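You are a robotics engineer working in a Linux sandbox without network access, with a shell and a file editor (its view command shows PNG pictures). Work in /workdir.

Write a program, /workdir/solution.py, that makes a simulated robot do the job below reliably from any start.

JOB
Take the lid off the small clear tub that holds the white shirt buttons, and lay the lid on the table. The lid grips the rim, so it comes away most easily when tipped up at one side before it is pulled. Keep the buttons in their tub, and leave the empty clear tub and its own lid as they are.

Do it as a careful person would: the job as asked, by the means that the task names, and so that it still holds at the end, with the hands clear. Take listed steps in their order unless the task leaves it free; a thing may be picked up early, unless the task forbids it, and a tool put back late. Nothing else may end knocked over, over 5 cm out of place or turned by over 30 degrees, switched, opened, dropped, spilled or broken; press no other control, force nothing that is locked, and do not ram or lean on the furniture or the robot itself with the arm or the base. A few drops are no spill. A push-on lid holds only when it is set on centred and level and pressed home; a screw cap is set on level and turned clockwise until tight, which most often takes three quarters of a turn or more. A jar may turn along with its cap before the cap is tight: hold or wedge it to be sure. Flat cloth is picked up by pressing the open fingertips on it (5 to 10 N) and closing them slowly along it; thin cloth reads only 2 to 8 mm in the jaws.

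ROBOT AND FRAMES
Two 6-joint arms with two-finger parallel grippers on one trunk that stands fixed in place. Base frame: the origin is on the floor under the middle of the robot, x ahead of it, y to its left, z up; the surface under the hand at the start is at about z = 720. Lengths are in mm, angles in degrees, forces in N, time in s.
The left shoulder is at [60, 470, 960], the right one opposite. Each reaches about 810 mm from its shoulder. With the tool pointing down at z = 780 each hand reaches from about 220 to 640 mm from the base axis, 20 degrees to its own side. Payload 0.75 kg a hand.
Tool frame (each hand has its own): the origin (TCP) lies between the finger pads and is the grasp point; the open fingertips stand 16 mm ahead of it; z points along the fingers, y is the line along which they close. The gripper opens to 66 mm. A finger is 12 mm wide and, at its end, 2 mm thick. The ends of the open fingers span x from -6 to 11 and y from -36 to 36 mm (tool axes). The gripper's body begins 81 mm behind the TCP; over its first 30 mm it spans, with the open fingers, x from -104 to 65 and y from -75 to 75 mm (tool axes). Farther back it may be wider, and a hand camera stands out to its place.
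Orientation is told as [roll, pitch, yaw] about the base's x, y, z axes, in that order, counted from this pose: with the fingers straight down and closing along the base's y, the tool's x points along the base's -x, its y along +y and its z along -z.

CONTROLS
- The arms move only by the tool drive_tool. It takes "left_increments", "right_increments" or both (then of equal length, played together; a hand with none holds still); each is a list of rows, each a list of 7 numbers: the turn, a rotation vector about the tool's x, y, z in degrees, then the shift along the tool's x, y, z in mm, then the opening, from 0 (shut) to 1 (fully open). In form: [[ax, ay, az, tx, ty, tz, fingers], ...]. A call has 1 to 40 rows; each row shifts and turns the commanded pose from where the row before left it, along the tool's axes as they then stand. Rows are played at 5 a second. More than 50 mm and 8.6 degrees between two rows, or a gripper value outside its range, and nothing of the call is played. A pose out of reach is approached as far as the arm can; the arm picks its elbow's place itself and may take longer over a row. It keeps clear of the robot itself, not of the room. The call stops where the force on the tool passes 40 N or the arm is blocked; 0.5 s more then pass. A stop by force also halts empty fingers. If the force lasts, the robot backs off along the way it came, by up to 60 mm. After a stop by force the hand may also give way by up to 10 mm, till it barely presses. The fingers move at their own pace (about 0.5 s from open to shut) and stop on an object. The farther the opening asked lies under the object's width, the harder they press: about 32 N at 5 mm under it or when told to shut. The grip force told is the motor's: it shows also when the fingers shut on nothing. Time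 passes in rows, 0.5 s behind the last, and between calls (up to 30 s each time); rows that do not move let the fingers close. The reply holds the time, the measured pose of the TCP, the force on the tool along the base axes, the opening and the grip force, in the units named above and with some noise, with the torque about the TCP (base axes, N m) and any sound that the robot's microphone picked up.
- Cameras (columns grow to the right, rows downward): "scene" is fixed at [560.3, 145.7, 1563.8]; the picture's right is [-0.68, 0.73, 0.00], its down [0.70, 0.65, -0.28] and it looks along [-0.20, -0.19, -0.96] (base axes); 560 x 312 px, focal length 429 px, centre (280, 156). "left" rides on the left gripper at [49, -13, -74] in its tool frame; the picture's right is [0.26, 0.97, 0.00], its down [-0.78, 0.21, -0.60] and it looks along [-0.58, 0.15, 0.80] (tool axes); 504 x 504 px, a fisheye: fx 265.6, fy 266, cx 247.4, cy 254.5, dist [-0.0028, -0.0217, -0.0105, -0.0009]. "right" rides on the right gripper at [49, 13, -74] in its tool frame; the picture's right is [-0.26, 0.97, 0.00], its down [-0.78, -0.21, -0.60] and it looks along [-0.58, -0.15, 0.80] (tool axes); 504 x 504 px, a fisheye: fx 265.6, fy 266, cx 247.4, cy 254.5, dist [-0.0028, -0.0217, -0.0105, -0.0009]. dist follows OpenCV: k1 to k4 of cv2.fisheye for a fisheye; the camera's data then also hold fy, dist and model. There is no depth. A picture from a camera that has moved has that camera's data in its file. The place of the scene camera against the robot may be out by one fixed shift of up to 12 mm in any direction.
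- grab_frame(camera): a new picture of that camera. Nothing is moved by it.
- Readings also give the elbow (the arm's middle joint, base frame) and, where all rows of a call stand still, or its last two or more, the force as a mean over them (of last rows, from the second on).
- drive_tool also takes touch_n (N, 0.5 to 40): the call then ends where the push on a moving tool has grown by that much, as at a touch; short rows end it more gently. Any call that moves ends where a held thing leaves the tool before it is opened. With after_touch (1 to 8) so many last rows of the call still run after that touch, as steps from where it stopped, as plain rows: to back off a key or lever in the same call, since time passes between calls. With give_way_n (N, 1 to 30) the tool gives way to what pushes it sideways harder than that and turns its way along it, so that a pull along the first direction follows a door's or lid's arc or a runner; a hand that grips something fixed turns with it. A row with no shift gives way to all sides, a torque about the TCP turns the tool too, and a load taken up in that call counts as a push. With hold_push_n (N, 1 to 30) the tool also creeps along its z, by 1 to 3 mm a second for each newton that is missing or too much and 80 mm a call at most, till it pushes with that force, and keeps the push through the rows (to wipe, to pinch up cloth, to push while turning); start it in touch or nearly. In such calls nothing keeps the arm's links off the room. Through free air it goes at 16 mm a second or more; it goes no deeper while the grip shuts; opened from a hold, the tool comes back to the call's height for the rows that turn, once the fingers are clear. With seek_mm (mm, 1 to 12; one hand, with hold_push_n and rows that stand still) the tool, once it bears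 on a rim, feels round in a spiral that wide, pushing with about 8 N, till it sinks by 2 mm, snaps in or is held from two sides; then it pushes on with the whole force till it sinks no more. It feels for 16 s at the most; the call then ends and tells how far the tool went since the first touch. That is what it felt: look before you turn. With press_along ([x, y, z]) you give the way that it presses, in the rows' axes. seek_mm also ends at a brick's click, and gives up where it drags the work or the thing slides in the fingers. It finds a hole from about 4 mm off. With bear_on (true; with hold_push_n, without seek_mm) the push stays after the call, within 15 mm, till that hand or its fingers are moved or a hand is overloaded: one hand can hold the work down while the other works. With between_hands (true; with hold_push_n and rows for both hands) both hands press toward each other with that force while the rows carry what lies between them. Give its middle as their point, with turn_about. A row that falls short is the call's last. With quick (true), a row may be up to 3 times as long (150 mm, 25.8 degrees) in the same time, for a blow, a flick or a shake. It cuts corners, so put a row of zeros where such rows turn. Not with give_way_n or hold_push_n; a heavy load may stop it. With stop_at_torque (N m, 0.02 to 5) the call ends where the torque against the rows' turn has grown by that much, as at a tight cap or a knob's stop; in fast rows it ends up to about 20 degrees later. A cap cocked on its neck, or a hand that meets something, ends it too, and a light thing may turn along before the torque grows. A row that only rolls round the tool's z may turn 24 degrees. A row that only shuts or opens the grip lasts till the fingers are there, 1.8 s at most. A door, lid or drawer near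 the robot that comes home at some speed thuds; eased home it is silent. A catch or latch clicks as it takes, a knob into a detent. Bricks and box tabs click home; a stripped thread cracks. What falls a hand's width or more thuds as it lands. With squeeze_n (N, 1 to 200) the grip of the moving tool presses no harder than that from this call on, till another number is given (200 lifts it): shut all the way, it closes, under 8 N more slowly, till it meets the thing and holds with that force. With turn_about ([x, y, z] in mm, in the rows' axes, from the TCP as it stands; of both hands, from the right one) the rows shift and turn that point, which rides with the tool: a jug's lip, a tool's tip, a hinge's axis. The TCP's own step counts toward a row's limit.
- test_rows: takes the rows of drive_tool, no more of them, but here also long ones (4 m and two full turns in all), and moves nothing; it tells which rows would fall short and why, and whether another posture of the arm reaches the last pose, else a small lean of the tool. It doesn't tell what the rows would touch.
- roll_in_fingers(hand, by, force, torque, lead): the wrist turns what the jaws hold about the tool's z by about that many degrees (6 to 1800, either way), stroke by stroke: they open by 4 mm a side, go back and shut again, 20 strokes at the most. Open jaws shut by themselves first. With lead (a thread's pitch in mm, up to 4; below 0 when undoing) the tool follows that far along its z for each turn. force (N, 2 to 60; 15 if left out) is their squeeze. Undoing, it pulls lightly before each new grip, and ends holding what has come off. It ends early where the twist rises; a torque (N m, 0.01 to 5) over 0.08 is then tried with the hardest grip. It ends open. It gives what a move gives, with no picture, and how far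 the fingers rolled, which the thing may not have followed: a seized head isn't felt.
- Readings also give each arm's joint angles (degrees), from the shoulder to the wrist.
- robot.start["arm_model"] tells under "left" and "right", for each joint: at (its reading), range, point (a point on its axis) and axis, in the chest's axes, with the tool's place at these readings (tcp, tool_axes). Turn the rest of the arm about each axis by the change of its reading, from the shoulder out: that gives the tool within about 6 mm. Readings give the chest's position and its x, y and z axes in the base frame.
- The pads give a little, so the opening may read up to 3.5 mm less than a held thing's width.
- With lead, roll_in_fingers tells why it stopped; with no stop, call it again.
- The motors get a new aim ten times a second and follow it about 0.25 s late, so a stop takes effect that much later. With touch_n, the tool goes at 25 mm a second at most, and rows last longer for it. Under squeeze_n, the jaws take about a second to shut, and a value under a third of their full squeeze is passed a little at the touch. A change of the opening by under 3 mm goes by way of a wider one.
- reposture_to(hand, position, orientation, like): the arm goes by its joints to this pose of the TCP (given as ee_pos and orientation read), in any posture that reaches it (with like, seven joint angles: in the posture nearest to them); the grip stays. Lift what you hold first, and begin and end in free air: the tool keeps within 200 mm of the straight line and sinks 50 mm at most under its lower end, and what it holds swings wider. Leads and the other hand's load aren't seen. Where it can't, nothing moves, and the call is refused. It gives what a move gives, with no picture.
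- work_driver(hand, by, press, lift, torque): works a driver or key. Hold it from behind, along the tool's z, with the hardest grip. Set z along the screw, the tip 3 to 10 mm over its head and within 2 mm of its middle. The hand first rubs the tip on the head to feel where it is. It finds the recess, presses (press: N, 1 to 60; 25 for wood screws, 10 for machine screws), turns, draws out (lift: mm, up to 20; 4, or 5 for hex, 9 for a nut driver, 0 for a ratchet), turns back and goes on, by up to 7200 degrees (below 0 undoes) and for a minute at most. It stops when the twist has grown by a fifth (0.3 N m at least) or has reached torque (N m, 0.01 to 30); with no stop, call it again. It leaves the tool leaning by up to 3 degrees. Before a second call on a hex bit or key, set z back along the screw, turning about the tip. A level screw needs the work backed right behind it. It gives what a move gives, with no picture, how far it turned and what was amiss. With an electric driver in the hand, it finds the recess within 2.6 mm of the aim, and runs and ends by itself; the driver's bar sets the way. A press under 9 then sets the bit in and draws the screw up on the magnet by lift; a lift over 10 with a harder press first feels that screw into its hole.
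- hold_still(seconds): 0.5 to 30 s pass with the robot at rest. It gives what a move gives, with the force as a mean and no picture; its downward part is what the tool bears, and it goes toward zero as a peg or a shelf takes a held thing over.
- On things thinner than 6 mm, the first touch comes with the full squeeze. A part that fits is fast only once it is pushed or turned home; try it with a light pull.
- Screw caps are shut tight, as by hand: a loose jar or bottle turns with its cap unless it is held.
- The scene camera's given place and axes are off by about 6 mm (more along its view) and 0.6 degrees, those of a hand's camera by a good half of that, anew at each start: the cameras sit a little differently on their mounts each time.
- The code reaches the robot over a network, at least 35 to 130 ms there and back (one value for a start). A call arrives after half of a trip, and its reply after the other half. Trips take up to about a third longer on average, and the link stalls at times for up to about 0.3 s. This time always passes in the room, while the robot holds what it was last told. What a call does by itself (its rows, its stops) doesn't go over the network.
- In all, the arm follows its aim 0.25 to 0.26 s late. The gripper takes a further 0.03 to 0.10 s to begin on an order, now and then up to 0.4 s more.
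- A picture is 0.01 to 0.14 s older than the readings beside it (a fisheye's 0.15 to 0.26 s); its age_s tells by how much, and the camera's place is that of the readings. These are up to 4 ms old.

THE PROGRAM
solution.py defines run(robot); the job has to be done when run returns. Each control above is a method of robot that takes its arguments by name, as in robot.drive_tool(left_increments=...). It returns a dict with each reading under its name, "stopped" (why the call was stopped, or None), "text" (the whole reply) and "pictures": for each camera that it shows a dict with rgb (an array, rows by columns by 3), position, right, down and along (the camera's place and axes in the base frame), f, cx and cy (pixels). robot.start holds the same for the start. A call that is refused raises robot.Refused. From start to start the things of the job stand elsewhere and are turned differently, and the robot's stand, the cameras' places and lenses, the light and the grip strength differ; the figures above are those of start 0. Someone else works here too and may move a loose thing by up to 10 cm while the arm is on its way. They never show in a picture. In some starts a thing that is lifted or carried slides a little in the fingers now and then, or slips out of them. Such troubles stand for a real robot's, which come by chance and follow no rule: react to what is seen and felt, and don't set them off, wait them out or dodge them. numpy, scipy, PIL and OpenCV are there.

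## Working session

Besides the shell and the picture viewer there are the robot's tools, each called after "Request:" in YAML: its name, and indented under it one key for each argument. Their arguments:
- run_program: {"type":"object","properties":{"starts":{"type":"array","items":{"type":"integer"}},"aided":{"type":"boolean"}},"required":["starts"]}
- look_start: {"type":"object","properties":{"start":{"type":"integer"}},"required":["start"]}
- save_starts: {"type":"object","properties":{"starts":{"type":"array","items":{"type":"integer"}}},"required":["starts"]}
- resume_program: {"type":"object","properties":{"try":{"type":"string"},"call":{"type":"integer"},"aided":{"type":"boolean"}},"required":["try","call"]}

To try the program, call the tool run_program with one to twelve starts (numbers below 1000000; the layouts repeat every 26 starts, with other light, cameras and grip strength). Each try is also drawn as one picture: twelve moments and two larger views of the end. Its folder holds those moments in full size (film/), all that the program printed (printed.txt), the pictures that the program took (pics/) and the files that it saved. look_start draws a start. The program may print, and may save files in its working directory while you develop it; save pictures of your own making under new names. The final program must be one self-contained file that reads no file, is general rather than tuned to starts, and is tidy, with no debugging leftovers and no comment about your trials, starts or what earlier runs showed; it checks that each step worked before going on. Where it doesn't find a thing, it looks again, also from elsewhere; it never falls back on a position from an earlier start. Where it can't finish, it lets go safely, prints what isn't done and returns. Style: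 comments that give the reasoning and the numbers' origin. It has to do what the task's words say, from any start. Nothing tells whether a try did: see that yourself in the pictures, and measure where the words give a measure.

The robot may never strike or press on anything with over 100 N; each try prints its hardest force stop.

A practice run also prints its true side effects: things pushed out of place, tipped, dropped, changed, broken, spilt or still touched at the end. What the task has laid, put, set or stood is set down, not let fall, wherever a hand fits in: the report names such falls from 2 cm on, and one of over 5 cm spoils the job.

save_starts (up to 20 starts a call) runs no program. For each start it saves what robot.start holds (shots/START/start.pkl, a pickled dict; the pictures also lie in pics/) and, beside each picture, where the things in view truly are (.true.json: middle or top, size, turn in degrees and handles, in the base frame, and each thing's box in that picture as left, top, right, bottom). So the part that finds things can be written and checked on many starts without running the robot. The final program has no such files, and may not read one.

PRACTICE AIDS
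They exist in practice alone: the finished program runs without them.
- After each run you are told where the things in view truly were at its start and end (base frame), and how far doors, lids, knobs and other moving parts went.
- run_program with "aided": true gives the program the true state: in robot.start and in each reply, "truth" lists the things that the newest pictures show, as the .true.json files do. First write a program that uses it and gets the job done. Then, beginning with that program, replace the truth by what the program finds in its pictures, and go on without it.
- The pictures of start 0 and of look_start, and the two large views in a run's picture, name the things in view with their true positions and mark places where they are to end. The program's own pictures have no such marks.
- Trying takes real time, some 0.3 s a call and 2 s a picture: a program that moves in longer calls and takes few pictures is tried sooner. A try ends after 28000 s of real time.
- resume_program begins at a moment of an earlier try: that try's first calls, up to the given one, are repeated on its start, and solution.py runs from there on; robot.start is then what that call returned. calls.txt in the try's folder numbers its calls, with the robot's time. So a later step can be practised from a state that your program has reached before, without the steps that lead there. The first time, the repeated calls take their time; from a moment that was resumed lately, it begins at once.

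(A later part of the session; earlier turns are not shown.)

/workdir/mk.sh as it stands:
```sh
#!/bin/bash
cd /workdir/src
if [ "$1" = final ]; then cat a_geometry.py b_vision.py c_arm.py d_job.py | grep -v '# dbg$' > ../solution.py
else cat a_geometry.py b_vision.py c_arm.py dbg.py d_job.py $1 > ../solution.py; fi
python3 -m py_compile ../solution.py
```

View /workdir/runs/046_start166/film.png

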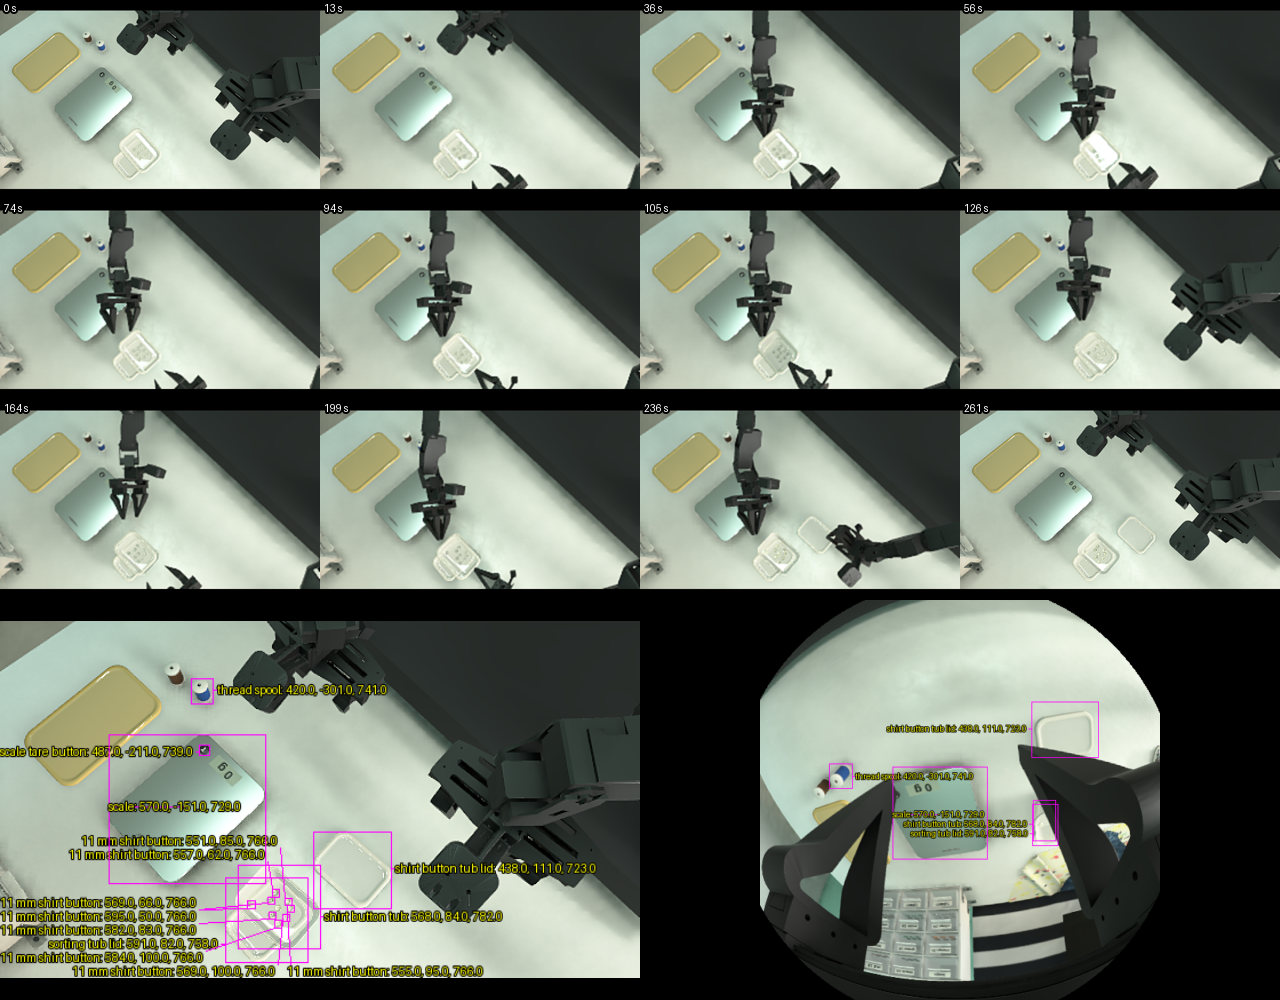

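```bash
cd /workdir && cat src/c_arm.py src/dbg.py; cat dev/gap.py dev/rise.py; grep -l "heard: snap" runs/046_*/dbg.txt
```

```text
# ---------------------------------------------------------------------------------------- the arms

class Trouble(Exception):
    """A step did not work."""


class Arm:
    """One arm, steered so that its readings, not its commands, arrive where they are wanted.

    The joints are soft and have friction, so a command has to lead the wanted pose by a lag that
    depends on the way each joint turns, and by the wind-up that a wanted push takes."""

    # Command less reading of each joint while its angle falls (first row) and rises, measured in free
    # air. The second joint bears the arm's weight, hence its large lag. `follow` refines these.
    LAG = np.array([[-0.15, -2.8, 0, -0.9, -0.15, -0.35, -0.25], [0.13, -0.2, 0, 0.2, 0.4, 0.45, 0.3]])
    # N m per radian of the six moving joints, from the force readings against their deflection.
    STIFFNESS = np.array([155, 195, 210, 78, 45, 10.4])

    def __init__(self, robot, hand, state):
        self.robot, self.hand, self.state = robot, hand, state
        model, chest = state["arm_model"][hand], np.array(state["chest position"])
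        self.zero, self.limits = np.array(model["at"]), np.array(model["range"])
        self.points, self.axes = np.array(model["point"]) + chest, np.array(model["axis"])
        self.tool = frame(Rot.from_matrix(np.array(model["tool_axes"]).T).as_matrix(), model["tcp"] + chest)
        self.joints = np.flatnonzero(norm(self.axes, axis=1) > 0.5)  # one of the seven is a dummy
        self.rest = self.angles
        self.lag = self.LAG.copy()
        self.command, self.gap, self.force = self.pose, FULL_OPENING, np.zeros(3)
        self.aim = self.way = None  # joint angles at the end of the last plan, and how they last turned
        self.mount = None
        # The readings are off by up to 6 degrees, differently for each arm and posture. The camera
        # shares that error with the fingers, so each arm works from the stack as it last saw it itself.
        self.stack = None

    def read(self, name):
        return np.array(self.state[f"{self.hand}_{name}"], float)

    @property
    def pose(self):
        rot = Rot.from_euler("xyz", self.read("orientation"), degrees=True).as_matrix()
        return frame(rot @ TOOL_DOWN, self.read("ee_pos"))

    @property
    def angles(self):
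        """The joint angles at which the arm's model agrees with the pose that is read."""
        return self.solve(self.pose, self.read("joint angles"))[0]

    def forward(self, q):
        """The tool's pose, and its shift and turn per radian of each joint."""
        T, points, axes = np.eye(4), [], []
        for j in self.joints:
            points.append(carry(T, self.points[j]))
            axes.append(T[:3, :3] @ self.axes[j])
            T = T @ turn(self.axes[j] * (q[j] - self.zero[j]), self.points[j])
        T = T @ self.tool
        return T, np.cross(axes, T[:3, 3] - points), np.array(axes)

    def solve(self, pose, seed):
        """Joint angles near `seed` for a pose, and the miss that remains (a radian counts 200 mm)."""
        q = np.array(seed, float)
        for _ in range(60):
            T, shifts, turns = self.forward(q)
            miss = np.r_[(pose - T)[:3, 3], 200 * Rot.from_matrix(pose[:3, :3] @ T[:3, :3].T).as_rotvec()]
            if norm(miss) < 0.02:
                break
            jac = np.hstack([shifts, 200 * turns])
            step = np.degrees(np.linalg.solve(jac @ jac.T + 25 * np.eye(6), jac @ miss))
            q[self.joints] += step * min(1, 15 / np.abs(step).max())
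            q = np.clip(q, *self.limits.T)
        return q, norm(miss)

    def windup(self, q, force):
        """How far each joint's command must lead for the fingertips to push with this force."""
        T, shifts, turns = self.forward(q)
        torques = (shifts @ force + turns @ np.cross(T[:3, :3] @ TIP, force)) / 1000
        lead = np.zeros(7)
        lead[self.joints] = np.degrees(torques / self.STIFFNESS)
        return lead

    def lead(self, q, lag, force):
        return self.forward(q + lag + self.windup(q, force))[0]

    def plan(self, poses, force=None, gaps=None):
        """Steps (command, gap) that take the hand through the poses while its push goes over to `force`."""
        q = anchor = self.angles
        lag = self.solve(self.command, q)[0] - q - self.windup(q, self.force)
        forces = np.linspace(self.force, self.force if force is None else force, len(poses) + 1)
        gaps = [self.gap, *([self.gap] * len(poses) if gaps is None else gaps)]
        way, steps = np.zeros(7), []
        for k, pose in enumerate(poses):
            target, miss = self.solve(pose, q)
            if miss > 3:
                raise Trouble(f"the {self.hand} hand cannot reach where it is needed")
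            moved = np.abs(target - anchor) > 0.04  # a joint that all but stands keeps its lag
            before, way = way, np.where(moved, np.sign(target - anchor), way)
            anchor = np.where(moved, target, anchor)
            lag = np.select([way < 0, way > 0], self.lag, lag)
            if not steps or way[1] != before[1]:  # take up the slack before moving on
                steps.append((self.lead(q, lag, forces[k]), gaps[k]))
            q = target
            steps.append((self.lead(q, lag, forces[k + 1]), gaps[k + 1]))
        self.force, self.aim, self.way = forces[-1], q, way
        return steps

    def stand(self, force, rows=6):
        """Steps that change the push on the spot. Each joint is left in the middle of its friction,
        for at either end of it the arm creeps on."""
        q, forces = self.angles, np.linspace(self.force, force, rows + 1)
        self.force = forces[-1]
        return [(self.lead(q, self.lag.mean(0), push), self.gap) for push in forces]

    def rest_there(self):
        drive({self: self.stand(self.force, rows=1)})

    def grip(self, gap, rows=1, **options):
        drive({self: [(self.command, gap)] * rows}, **options)

    def follow(self, poses, learn=True, force=None, gaps=None):
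        """Move through the poses. In free air (`learn`), what the joints miss corrects their lag."""
        drive({self: self.plan(poses, force, gaps)})
        if learn:
            self.lag += 0.8 * np.clip(self.aim - self.angles, -0.6, 0.6) * [self.way < 0, self.way > 0]

    def line(self, pose, mm, degrees=5):
        """Poses from here to `pose`, at most so far apart. Each takes one row of 0.2 s."""
        start = self.pose
        way = norm(carry(pose, TIP) - carry(start, TIP))
        count = int(max(way / mm, angle_between(start, pose) / degrees)) + 1
        return [between(start, pose, (k + 1) / count) for k in range(count)]

    def glide(self, pose, mm=20, degrees=5, **options):
        self.follow(self.line(pose, mm, degrees), **options)

    def settle(self, pose, mm):
        """Glide, and once more if the miss is over a quarter of the lid's 3 mm overhang."""
        self.glide(pose, mm)
        if norm(carry(self.pose, TIP) - carry(pose, TIP)) > 0.8:
            self.glide(pose, mm)

    def rows_to(self, command, gap, count):
        start, rows = self.command, []
        for k in range(count):
            pose = between(start, command, (k + 1) / count)
            step = inv(self.command) @ pose
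            rotvec = Rot.from_matrix(step[:3, :3]).as_rotvec(degrees=True)
            rows.append(np.r_[rotvec, step[:3, 3], gap / FULL_OPENING].tolist())
            self.command, self.gap = pose, gap
        return rows

    def jump(self, pose, posture):
        """Go by the joints to a pose in free air, in the posture nearest to the given one."""
        orientation = Rot.from_matrix(pose[:3, :3] @ TOOL_DOWN).as_euler("xyz", degrees=True)
        reply = self.robot.reposture_to(hand=self.hand, position=pose[:3, 3].tolist(),
                                        orientation=orientation.tolist(),
                                        like=self.solve(pose, posture)[0].tolist())
        self.command = pose
        take_in(reply, [self])

    def go_home(self):
        """Back away level, rise to where a move by the joints is safe, and go to where the arm began."""
        home = self.forward(self.rest)[0]
        rise = home[2, 3] - 30 - self.pose[2, 3]
        if rise > 0:
            self.glide(shift(*-50 * self.pose[:2, 2], 0) @ self.pose, mm=5, force=np.zeros(3), learn=False)
            self.glide(shift(0, 0, rise) @ self.pose, learn=False)
        self.jump(home, self.rest)
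        self.grip(FULL_OPENING, squeeze_n=200)

    def look(self):
        """A view from the hand's camera, put right against the fingers, and with these masked."""
        reply = self.robot.grab_frame(camera=self.hand)
        self.state["truth"] = reply.get("truth")  # dbg
        listen(reply, self.state)
        view, tool, opening = View(reply["pictures"][self.hand]), self.pose, float(self.read("opening"))
        if self.mount is None:
            self.mount = fit_mount(view, tool, opening)
            print("mount", self.mount)  # dbg
        view.pose = shift(*tool[:3, :3] @ self.mount) @ view.pose
        mask_fingers(view, tool, opening)
        return view


def listen(reply, state):
    """The lid pops as it lets go of the rim and snaps if it takes hold again. Loose, it sits only
    1.5 mm higher, which is too little to see for sure."""
    for line in reply["text"].splitlines():
        for sound in re.findall("pop|snap", line) if "heard" in line else []:
            state["lid_loose"] = sound == "pop"
    dbg_text(reply)  # dbg


def take_in(reply, arms):
    """Note the readings after a move of these arms, and raise Trouble if it was cut short."""
    arms[0].state.update(reply)
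    listen(reply, arms[0].state)
    if reply["stopped"]:
        for arm in arms:
            arm.command, arm.force = arm.pose, np.zeros(3)
        raise Trouble(reply["stopped"])


def drive(plans, **options):
    """Play {arm: steps} together, within a row's 50 mm and 8.6 degrees and a call's 40 rows."""
    arms, rows = list(plans), {arm: [] for arm in plans}
    for k in range(max(map(len, plans.values()))):
        steps = {arm: plan[min(k, len(plan) - 1)] for arm, plan in plans.items()}
        size = max(max(norm((command - arm.command)[:3, 3]) / 45, angle_between(command, arm.command) / 8)
                   for arm, (command, _) in steps.items())
        for arm, step in steps.items():
            rows[arm] += arm.rows_to(*step, count=int(size) + 1)
    for first in range(0, len(rows[arms[0]]), 40):
        call = {f"{arm.hand}_increments": rows[arm][first:first + 40] for arm in arms}
        take_in(arms[0].robot.drive_tool(**call, **options), arms)



import pickle, time
np.set_printoptions(suppress=True, precision=1, linewidth=200)
DBG = {'n': 0, 'state': {}, 'save': True}
import builtins
def print(*a):
    if DBG['save']: builtins.print(*a, file=open('dbg.txt', 'a'))
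def overlay(view, things, S=2):
    im = cv2.resize(view.rgb[..., ::-1].astype(np.uint8), None, fx=S, fy=S, interpolation=cv2.INTER_CUBIC)
    if things:
        seg, w, own = visible_edges(view, things)
        for s, o in zip(seg, own):
            for p in view.pixels(carry(things[o][1], [s[0], s.mean(0)])):
                cv2.circle(im, tuple(np.round((p + .5) * S - .5).astype(int).tolist()), 2, [(0, 0, 255), (0, 140, 255), (255, 0, 0), (255, 0, 255)][o], -1)
    return im
def pstr(T):
    return "(%.1f %.1f %.1f; %.1f %.1f %.1f)" % (*T[:3, 3], *Rot.from_matrix(T[:3, :3]).as_euler('xyz', degrees=True))
def truth():
    return ' | '.join(f"{x['name'].replace('shirt button ', '').replace('sorting tub', 'S').replace('tub lid', 'lid')} {' '.join(str(int(v)) for v in x['centre'])} y{x['yaw']:.0f} t{x['tilt']}" for x in sorted(DBG['state'].get('truth') or [], key=lambda x: x['name']) if 'shirt button tub' in x['name'] or 'sorting' in x['name'])
def dbg_text(reply):
    for line in reply["text"].split("\n"):
        if 'heard' in line or 'stop' in line and not line.startswith('stops so far') or 'short' in line or 'left the' in line: print("    >>", line[:200])
def dbg_pic(view, things=None):
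    DBG['n'] += 1
    if DBG['save']: cv2.imwrite(f"v{DBG['n']:02d}.jpg", overlay(view, things))
    t = truth()
    if t != DBG.get('t'): print('      T:', t)
    DBG['t'] = t
def dbg_fit(view, stack, spreads, new, q):
    if not DBG['save']: return
    print(f"fit{DBG['n'] + 1} q{q:.2f}", pstr(new.tub), 'in lo', pstr(inv(new.lower) @ new.tub), '' if new.lid is None or not any(spreads[2]) else 'lid ' + pstr(inv(new.tub) @ new.lid @ shift(0, 0, 38.5)))
    dbg_pic(view, new.things())
    pickle.dump(dict(lens={k: v for k, v in view.lens.items() if k != 'rgb'}, png=cv2.imencode('.png', view.rgb.astype(np.uint8))[1].tobytes(), pose=view.pose.tolist(), usable=cv2.imencode('.png', view.usable.astype(np.uint8))[1].tobytes(), stack=[p if p is None else p.tolist() for p in stack], new=[p if p is None else p.tolist() for p in new], spreads=spreads, q=float(q), truth=DBG['state'].get('truth')), open(f"f{DBG['n']:02d}.pkl", 'wb'))
def dbg_rep(job, tag, look=None):
    out = [tag, DBG['state'].get('time')]
    for a in (job.left, job.right):
        if a.stack is None: continue
        g = float(a.read('opening')) / 2
        out += [a.hand[0].upper(), carry(inv(a.stack.tub) @ a.pose, [[-1.35, y, 16] for y in (g, -g)]).ravel(), 'F', a.read('force').round(), 'g', a.read('opening'), a.read('grip_force')]
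    print('*', *out)
    plain = lambda v: v.tolist() if isinstance(v, np.ndarray) else tuple(map(plain, v)) if isinstance(v, tuple) else v
    keep = {a.hand: {k: plain(getattr(a, k)) for k in ('force', 'lag', 'command', 'gap', 'mount', 'stack', 'rest')} for a in (job.left, job.right)}
    keep['job'] = {k: plain(v) for k, v in vars(job).items() if k not in ('robot', 'state', 'left', 'right')}
    keep['loose'] = DBG['state']['lid_loose']
    keep['model'] = DBG['state']['arm_model']
    open(f"s_{DBG['state']['time']:.1f}.txt", 'w').write(repr(keep))
    if look and DBG['state'].get('truth'): dbg_pic(look.look())
def dbg_restore(robot, keep):
    robot.start['arm_model'] = keep['model']
    job = Job(robot)
    arr = lambda v: np.array(v) if isinstance(v, list) else Stack(*map(arr, v)) if isinstance(v, tuple) else v
    for o, d in ((job.left, keep['left']), (job.right, keep['right']), (job, keep['job'])):
        for k, v in d.items(): setattr(o, k, arr(v))
    job.state['lid_loose'] = keep['loose']
    return job
import glob,re,sys
rows=[]
for d in sorted(glob.glob('/workdir/runs/'+sys.argv[1])):
    L=open(d+'/dbg.txt').read().splitlines()
    g=lambda l:[[float(x) for x in m.split()] for m in re.findall(r'\[([^\]]*)\]',l)]
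    try: r=[g([l for l in L if l.startswith('* '+t+' ')][0]) for t in ('touch','5N','8N','full')]
    except IndexError: continue
    s=[(x[0][1]+x[0][4])/2-x[2][1] for x in r]
    rows.append((round(s[0]-s[3],1),d.split('/')[-1],[round(v,1) for v in s],'L',r[0][0][1:3],'R',r[0][2][1:3],'F',r[0][1][1],r[0][3][1],'snap' if any('heard: snap' in l for l in L) else ''))
for r in sorted(rows): print(*r)
import sys,glob,re
for d in sorted(glob.glob('/workdir/runs/'+sys.argv[1])):
    out=[d.split('/')[-1]]; qs=[]; last=''
    for l in open(d+'/dbg.txt'):
        if l.startswith('fit'): qs.append(l.split()[1][3:])
        if l.startswith('* '):
            tag=l[2:].split(' L ')[0].rsplit(' ',1)[0]
            g=[[float(x) for x in m.split()] for m in re.findall(r'\[([^\]]*)\]',l)]
            if tag=='touch': z0=g[0][2],g[2][2]; out.append(f'z0 {z0[0]:.0f},{z0[1]:.0f} rise')
            if tag in('5N','8N','full','pried'): out.append(f'{g[0][2]-z0[0]:.0f},{g[2][2]-z0[1]:.0f}')
            if tag=='pried': out.append(f'F{g[1][1]:.0f},{g[3][1]:.0f}')
            if tag=='pinched': out.append('pinch '+re.findall(r'g (\S+)',l)[0])
        if l.startswith('gap') and 'pop' in last: out.append('pop@'+l.split()[1])
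        if l.startswith('! laid'): out.append(' '.join(l.replace('[ ','[').split()[1:5]))
        if l.startswith('! spot') and float(l.split()[-1])>0.005: out.append(l[2:-1])
        if 'Setback' in l or 'Not done' in l or '>>' in l and 'pop' not in l: out.append(l.strip()[:110])
        if l.startswith('jam'): out.append(l.strip())
        last=l
    print(*out,'\n     q',*qs)
runs/046_start166/dbg.txt
```

Request:
run_program:
  starts: [166]
  aided: true

```text
start 166: the program ran to its end; ended at 159 s after 87 calls; force stops 0; side effects: none; picture: runs/047_start166/film.png
truly, at the start (base frame, mm): shirt button tub middle [560.0, 79.0, 782.0], turned 0.0 degrees; white table top [570.0, 165.0, 720.0], turned -90.0 degrees; shirt button tub lid middle [560.0, 79.0, 801.0], turned 0.0 degrees; scale tare button middle [487.0, -211.0, 739.0], slid to -0.0 (shut 0.0, open 2.0); 11 mm shirt button middle [544.0, 63.0, 766.0], turned -4.0 degrees; 11 mm shirt button middle [573.0, 79.0, 766.0], turned 41.0 degrees; scale middle [570.0, -151.0, 729.0], turned -87.0 degrees; thread spool middle [420.0, -301.0, 741.0], turned -90.0 degrees; 11 mm shirt button middle [576.0, 94.0, 766.0], turned 82.0 degrees; sorting tub lid middle [590.0, 80.0, 758.0], turned -90.0 degrees; sorting tub middle [590.0, 80.0, 740.0], turned -90.0 degrees; 15 mm domed button middle [486.0, 411.0, 727.0], turned -26.0 degrees; thread spool middle [435.0, -361.0, 741.0], turned -90.0 degrees; 12.5 mm flower button middle [506.0, 403.0, 730.0], turned 52.0 degrees; 15 mm flower button middle [496.0, 410.0, 726.0], turned 81.0 degrees; 15 mm domed button middle [499.0, 412.0, 729.0], turned 84.0 degrees
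truly, at the end (base frame, mm): shirt button tub middle [562.0, 69.0, 782.0], turned -2.0 degrees; white table top [570.0, 165.0, 720.0], turned -90.0 degrees; scale tare button middle [487.0, -211.0, 739.0], slid to -0.0 (shut 0.0, open 2.0); 11 mm shirt button middle [546.0, 53.0, 766.0], turned -6.0 degrees; shirt button tub lid middle [425.0, 107.0, 723.0], turned -1.0 degrees; 11 mm shirt button middle [559.0, 53.0, 766.0], turned 73.0 degrees; 11 mm shirt button middle [549.0, 72.0, 766.0], turned -9.0 degrees; 11 mm shirt button middle [563.0, 66.0, 766.0], turned 56.0 degrees; 11 mm shirt button middle [550.0, 88.0, 766.0], turned -7.0 degrees; 11 mm shirt button middle [574.0, 50.0, 766.0], turned 39.0 degrees; 11 mm shirt button middle [576.0, 68.0, 766.0], turned 39.0 degrees; 11 mm shirt button middle [564.0, 87.0, 766.0], turned 49.0 degrees; thread spool middle [420.0, -301.0, 741.0], turned -90.0 degrees; scale middle [570.0, -151.0, 729.0], turned -87.0 degrees; 11 mm shirt button middle [579.0, 83.0, 766.0], turned 80.0 degrees; sorting tub lid middle [590.0, 80.0, 758.0], turned -90.0 degrees
truly, parts that move: scale tare button slides from 0 (shut) to 2 (open) mm: -0 at the start, -0 to -0 on the way, -0 at the end
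```

```bash
cd /workdir && python3 dev/rise.py '046_*'; python3 dev/gap.py '046_*'; cut -c1-200 runs/047_start166/dbg.txt | head -70; cut -c1-110 runs/046_start166/calls.txt | sed -n 25,100p; cat dev/rs.py; ls dev
```

```text
046_start164 z0 16,19 rise 5,8 12,14 12,16 pop@12 12,11 F8,-13 jam 0.3 jam 1.2 pinch 3.0 laid 0.47 [-6. -24.8 
     q 26 25 32 23 49 33 40 45 41 32 38 40 45 42 38
046_start165 z0 15,18 rise 6,8 13,15 14,17 pop@12 15,12 F12,-15 jam 0.1 jam 0.7 pinch 1.8 laid 0.41 [ 4. 
     q 40 27 23 44 38 40 40 31 30 37 39 43 39 36
046_start166 z0 17,17 rise >> heard: snap 6,6 13,14 14,17 pop@16 15,11 F13,-8 jam 14.4 Setback: the tub came along with the lid jam -1.1 jam 0.0 pinch 2.0 laid 0.33 [5.7 -6.4 
     q 39 21 46 37 35 38 31 31 37 34 36 29 32 25 20 24 20 23 29 24 25 27 32 35 37 25 24 23 30 34
046_start167 z0 17,16 rise 6,7 11,14 12,17 pop@16 13,13 F13,-17 jam -0.1 jam -0.1 pinch 2.0 laid 0.39 [7.4 -7.7 
     q 38 29 38 22 36 29 34 35 31 30 33 29 46 42 31
046_start168 z0 15,16 rise 9,4 15,8 16,11 pop@12 16,4 F8,-11 jam -0.1 jam 0.1 pinch 2.5 laid 0.38 [-4.2 -7.1 
     q 40 17 49 34 33 45 37 33 32 33 41 45 39
046_start169 z0 17,19 rise 5,8 11,15 12,19 pop@12 12,14 F11,-9 jam 0.7 jam 0.5 pinch 1.9 laid 0.43 [5.4 -4. 
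     q 38 26 51 33 36 44 37 37 37 32 46 40 33
046_start170 z0 17,17 rise 6,7 12,14 12,16 pop@12 12,12 F11,-16 jam 0.5 jam 0.4 pinch 2.7 laid 0.43 [-5.7 0.9 
     q 40 23 45 32 37 41 38 39 34 36 42 37 30
046_start171 z0 16,17 rise 5,9 12,18 11,20 pop@16 12,15 F12,-14 jam -1.1 jam -1.3 pinch 2.2 laid 0.5 [-3.7 -1.5 
     q 40 33 23 23 42 35 34 43 36 35 34 34 47 43 30
046_start172 z0 16,18 rise 2,4 12,13 12,15 pop@24 12,10 F13,-14 jam -0.2 jam 0.7 pinch 1.7 laid 0.44 [7.3 -1.4 
     q 36 21 20 18 42 36 38 39 37 34 34 35 48 44 31
046_start173 z0 15,19 rise 7,8 12,17 14,21 pop@24 13,15 F14,-12 jam -0.0 jam 0.2 pinch 3.0 laid 0.45 [ 0.7 
     q 41 22 19 19 44 35 37 36 35 35 36 33 42 39 34
046_start174 z0 19,18 rise 4,6 13,13 14,16 pop@12 14,11 F10,-15 jam 0.8 jam 1.3 pinch 2.3 laid 0.45 [10.2 6.8 
     q 38 21 47 35 39 39 33 38 34 35 44 41 33
046_start175 z0 16,18 rise 5,8 11,15 11,17 pop@12 11,11 F9,-14 jam -0.2 jam 1.1 pinch 1.9 laid 0.45 [2.6 -3.5 
     q 42 21 45 35 39 34 37 30 39 37 42 44 33
5.3 046_start166 [112.5, 110.2, 107.8, 107.2] L [55.6, 17.3] R [-56.9, 17.4] F 2.0 2.0 snap
7.0 046_start174 [109.9, 106.0, 103.5, 103.0] L [55.0, 18.9] R [-54.9, 18.4] F 2.0 2.0 
7.4 046_start172 [109.6, 105.7, 103.8, 102.2] L [54.0, 16.1] R [-55.6, 18.0] F -2.0 -0.0 
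8.1 046_start171 [109.0, 104.8, 101.5, 100.8] L [53.4, 16.4] R [-55.7, 17.1] F 0.0 -2.0 
8.6 046_start169 [110.9, 106.2, 104.4, 102.3] L [54.4, 17.2] R [-56.5, 19.4] F -1.0 -2.0 
8.8 046_start175 [109.6, 105.2, 102.0, 100.8] L [54.6, 16.4] R [-54.9, 18.3] F 1.0 3.0 
8.9 046_start167 [109.2, 104.3, 101.5, 100.3] L [54.2, 17.4] R [-55.1, 16.1] F -2.0 2.0 
9.2 046_start168 [110.1, 104.7, 102.2, 100.9] L [54.5, 15.3] R [-55.6, 15.8] F 1.0 1.0 
9.3 046_start173 [109.6, 104.5, 102.2, 100.3] L [54.5, 15.1] R [-55.1, 18.6] F -1.0 -1.0 
9.6 046_start164 [111.5, 106.5, 103.4, 101.9] L [55.1, 15.7] R [-56.4, 18.7] F -2.0 3.0 
10.6 046_start165 [110.5, 104.7, 101.7, 99.9] L [55.8, 15.4] R [-54.7, 18.4] F -2.0 0.0 
11.0 046_start170 [109.8, 104.2, 100.7, 98.8] L [55.0, 16.9] R [-54.8, 17.0] F -1.0 2.0 
mount [ 0.8  1.7 -0.4]
fit1 q0.39 (554.3 75.0 764.8; -1.2 -1.7 -4.6) in lo (0.6 -31.1 42.0; 0.0 0.0 89.8) 
      T: tub 560 79 782 y0 t0 | lid 560 79 801 y0 t0 | S 590 80 740 y-90 t0 | S lid 590 80 758 y-90 t0
fit2 q0.21 (586.6 70.6 721.3; 2.1 -0.6 -94.5) in lo (23.1 15.7 42.0; 0.0 0.0 -89.1) 
fit3 q0.44 (558.5 77.1 769.5; -2.0 -3.5 -4.2) in lo (1.5 -30.6 42.0; 0.0 0.0 89.2) 
mount [ 3.2 -0.5 -8.2]
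fit4 q0.37 (563.9 65.1 760.2; 0.5 2.6 -2.8) in lo (1.8 -30.9 42.0; 0.0 0.0 89.0) 
fit5 q0.38 (568.2 64.7 760.3; 1.5 2.9 -3.0) in lo (1.0 -30.6 42.0; 0.0 0.0 89.2) 
fit6 q0.35 (560.0 77.5 768.5; -1.5 -3.8 -3.0) in lo (1.2 -31.0 42.0; 0.0 0.0 89.7) 
fit7 q0.35 (572.2 65.2 761.2; 1.6 2.3 -2.4) in lo (0.9 -30.7 42.0; 0.0 0.0 89.3) 
fit8 q0.32 (572.1 67.5 763.0; 2.6 1.9 -3.4) in lo (1.1 -31.1 42.0; 0.0 0.0 88.7) 
* touch 50.8 L [ 16.3  54.4  15.5 -17.7  54.5  15.7] F [-1. -1. -2.] g 34.0 0.0 R [ -3.  -55.2  19.5   1.5 -57.   25. ] F [ 2.  1. -0.] g 7.3 0.1
* 5N 52.7 L [ 18.   52.9  21.8 -16.2  53.2  21.8] F [  3.   1. -10.] g 34.2 0.1 R [ -3.1 -49.1  27.1   1.5 -51.   32.6] F [-3. -5. -8.] g 7.3 0.0
* 8N 54.5 L [ 21.   54.4  27.4 -13.3  54.6  27.3] F [  6.   6. -10.] g 34.3 0.2 R [  0.3 -44.9  36.3   4.9 -46.8  41.9] F [ -6. -12.  -6.] g 7.5 0.6
* full 56.5 L [ 21.2  54.7  28.3 -13.1  54.8  28.3] F [-3. 12. -2.] g 34.3 1.1 R [ -0.1 -43.1  40.3   4.3 -45.1  45.5] F [ -1. -11.  -2.] g 7.1 0.0
      T: tub 564 81 793 y0 t5 | lid 564 83 812 y0 t5 | S 590 80 740 y-90 t0 | S lid 590 80 758 y-90 t0
    >> heard: pop
gap 12 11.6
* pried 58.6 L [ 19.9  54.3  28.7 -14.4  54.9  28.6] F [-9. 15. -1.] g 34.3 1.1 R [ -4.4 -41.5  34.8   9.5 -47.7  51.8] F [ -5. -13.  -2.] g 22.8 0.0
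* off 68.0 L [ 19.4  85.4  30.7 -14.6  85.9  30.8] F [ 19.  -5. -11.] g 34.0 0.2 R [ -2.4 -63.4  37.6  12.1 -70.1  55. ] F [ 13.  11. -12.] g 23.6 0.1
fit10 q0.35 (566.9 63.3 764.8; 2.4 3.1 -3.5) in lo (1.7 -28.6 42.0; 0.0 0.0 88.8) lid (-0.7 0.4 38.6; -1.2 -0.2 0.3)
      T: tub 561 79 782 y-1 t0 | lid 561 79 802 y1 t0 | S 590 80 740 y-90 t0 | S lid 590 80 758 y-90 t0
fit11 q0.35 (572.4 65.5 762.0; 1.9 3.3 -3.5) in lo (0.7 -28.4 42.0; 0.0 0.0 89.1) lid (-0.3 0.3 38.9; -0.3 -0.0 1.1)
* nudged 82.2 L [ 18.8  86.4  34.  -15.2  87.   34. ] F [12. -2. -8.] g 34.0 0.0 R [ -2.8 -55.3  34.3   4.8 -58.3  43.4] F [-13. -13.   8.] g 12.2 0.1
* blocked 86.2 L [ 19.2  86.2  34.8 -14.8  86.8  34.7] F [10. -2. -8.] g 34.0 0.0 R [ -4.6 -67.5  35.6   3.  -70.4  44.7] F [-1.  0. -3.] g 12.2 0.1
fit13 q0.44 (568.3 74.6 767.6; -1.4 -4.6 -3.4) in lo (2.0 -28.9 42.0; 0.0 0.0 89.0) lid (-0.2 1.5 40.4; 0.1 0.7 2.1)
fit14 q0.40 (570.4 74.4 768.7; -1.4 -5.3 -1.8) in lo (2.4 -29.4 42.0; 0.0 0.0 88.9) lid (-0.4 3.6 41.5; -0.3 0.1 1.8)
* under 101.9 L [ 6.2 51.  27.5  6.4 44.9 56.8] F [-16.   6.   8.] g 29.9 0.1 R [ -4.1 -67.4  37.3   3.5 -70.3  46.4] F [ 0.  1. -2.] g 12.2 0.1
* hooked 105.9 L [ 8.2 50.2 56.3  8.4 43.9 85.5] F [ 19.  -5. -13.] g 29.9 0.1 R [ -3.8 -67.2  37.6   3.8 -70.1  46.7] F [ 0.  1. -2.] g 12.2 0.0
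      T: tub 562 69 782 y-2 t0 | lid 562 68 811 y0 t11 | S 590 80 740 y-90 t0 | S lid 590 80 758 y-90 t0
* slid 108.4 L [ 4.8 26.7 63.9  5.1 22.2 93.4] F [-16.   5.   9.] g 29.9 0.1 R [ -3.8 -67.2  37.8   3.8 -70.1  46.9] F [ 1.  1. -1.] g 12.2 0.1
jam -1.9
* slid 110.1 L [ 5.7 15.6 67.4  5.8 11.4 97. ] F [-17.   6.   9.] g 29.9 0.2 R [ -3.7 -67.2  37.9   3.9 -70.1  47. ] F [ 1.  0. -2.] g 12.2 0.0
jam -1.0
* narrow 112.5 L [ 5.5 14.8 69.   5.5 13.3 80.3] F [-17.   5.   8.] g 11.4 0.0 R [ -3.7 -67.2  38.    3.9 -70.1  47.1] F [ 0.  1. -1.] g 12.2 0.0
      T: tub 562 69 782 y-2 t0 | lid 561 61 819 y0 t22 | S 590 80 740 y-90 t0 | S lid 590 80 758 y-90 t0
* pinched 115.9 L [ 5.9 14.5 73.5  5.9 14.2 75.4] F [-9.  1.  6.] g 2.0 12.2 R [ -3.1 -84.1  45.3   4.5 -87.   54.4] F [ 12.  10. -11.] g 12.2 0.1
* lifted 118.4 L [ 4.8 16.2 96.3  4.8 15.9 98.3] F [ 19.  -7. -12.] g 2.0 12.8 R [ -3.4 -84.2  46.1   4.3 -87.1  55.2] F [ 11.   9. -10.] g 12.2 0.1
! spot [420.  96.] 0.0
* far edge down 125.7 L [-138.9   20.1   31.4 -138.9   19.3   32.6] F [-10.   5.   8.] g 1.5 12.1 R [ -3.1 -84.7  47.8   4.5 -87.7  56.9] F [ 7.  6. -8.] g 12.2 0.1
* lowered 130.8 L [-136.9   39.8  -19.6 -137.3   14.9   23.5] F [-3.  3.  5.] g 49.8 0.0 R [ -2.9 -84.7  49.2   4.7 -87.6  58.3] F [ 6.  5. -8.] g 12.2 0.1
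* out 134.6 L [-137.3   88.5  -17.1 -137.4   46.4    9.4] F [ 1. -0. -8.] g 49.8 0.0 R [ -3.1 -84.3  50.2   4.4 -87.3  59.3] F [ 8.  6. -8.] g 12.2 0.0
* laid 137.0 L [-137.9  106.4   39.9 -138.3   50.6   74.8] F [12. -7. -9.] g 65.8 0.0 R [ -3.2 -84.3  50.6   4.4 -87.3  59.7] F [ 6.  5. -7.] g 12.2 0.0
      T: tub 562 69 782 y-2 t0 | lid 425 107 723 y-1 t0 | S 590 80 740 y-90 t0 | S lid 590 80 758 y-90 t0
! laid 0.38 [-0.7  8.3 -5.6  1.6  1.9 -2.1]
fit18 q0.36 (569.6 63.4 760.6; 2.5 2.7 -4.6) in lo (6.9 -31.6 42.0; 0.0 0.0 87.0) 
Done: the lid lies on the table.
25 44.6 s drive_tool
26 45.8 s drive_tool
27 47.0 s drive_tool
28 48.0 s drive_tool
29 50.0 s drive_tool
30 52.0 s drive_tool
31 54.0 s drive_tool
32 54.9 s drive_tool
33 55.7 s drive_tool
34 56.5 s drive_tool
35 58.5 s drive_tool
36 63.5 s drive_tool
37 66.1 s drive_tool
38 68.7 s drive_tool
39 70.3 s drive_tool
40 70.4 s grab_frame
41 74.2 s drive_tool
42 74.3 s grab_frame
43 76.5 s drive_tool
44 78.4 s drive_tool
45 80.6 s drive_tool
46 82.4 s drive_tool
47 83.4 s drive_tool
48 84.4 s drive_tool
49 89.0 s drive_tool
50 90.3 s drive_tool
51 90.3 s grab_frame
52 94.3 s drive_tool
53 95.3 s drive_tool
54 95.3 s grab_frame
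55 98.4 s drive_tool
56 99.4 s drive_tool
57 101.2 s drive_tool
58 105.3 s drive_tool
59 107.7 s drive_tool
60 112.1 s drive_tool
61 113.5 s drive_tool
62 116.2 s drive_tool
63 118.1 s drive_tool
64 120.7 s drive_tool
65 122.1 s reposture_to
66 123.1 s drive_tool
67 125.9 s drive_tool
68 128.3 s drive_tool
69 131.3 s reposture_to
70 132.5 s drive_tool
71 132.5 s grab_frame
72 138.5 s reposture_to
73 138.6 s grab_frame
74 150.7 s drive_tool
75 150.8 s grab_frame
76 155.2 s reposture_to
77 155.2 s grab_frame
78 157.2 s grab_frame
79 163.7 s drive_tool
80 163.7 s grab_frame
81 165.3 s grab_frame
82 169.8 s drive_tool
83 170.6 s drive_tool
84 170.6 s grab_frame
85 174.7 s drive_tool
86 174.8 s grab_frame
87 176.8 s drive_tool
88 178.8 s drive_tool
89 180.8 s drive_tool
90 182.6 s drive_tool
91 183.6 s drive_tool
92 184.5 s drive_tool
93 189.2 s drive_tool
94 190.1 s drive_tool
95 190.2 s grab_frame
96 192.4 s grab_frame
97 198.6 s drive_tool
98 198.7 s grab_frame
99 199.5 s grab_frame
100 202.5 s drive_tool
"""rs.py RUN TAG script : solution that resumes at the report TAG of RUN"""
import sys,glob,os
d=glob.glob(f'/workdir/runs/{sys.argv[1]}')[0]
t=[l[len(sys.argv[2])+3:].split()[0] for l in open(d+'/dbg.txt') if l.startswith(f'* {sys.argv[2]} ')][int((sys.argv+['0'])[4])]
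open('/tmp/tail.py','w').write('\nKEEP = '+open(f'{d}/s_{t}.txt').read()+'\n'+open(sys.argv[3]).read())
os.system('/workdir/mk.sh /tmp/tail.py')
print([l.strip() for l in open(d+'/calls.txt') if abs(float(l.split()[1])-float(t))<.25])
core.py
dbg.py
e1.py
e10.py
e11.py
e12.py
e13.py
e14.py
e15.py
e16.py
e17.py
e2.py
e3.py
e4.py
e5.py
e6.py
e7.py
e8.py
e9.py
f1.py
f2.py
f3.py
f4.py
find.py
g1.py
g2.py
g3.py
gap.py
geo.py
k2.py
kin.py
lib.py
mk.py
pp
r1.py
refit.py
rise.py
rs.py
sheet.py
sm.py
t1.py
t2.py
t3.py
t4.py
t5.py
t6.py
t7.py
vs.py
x.py
```

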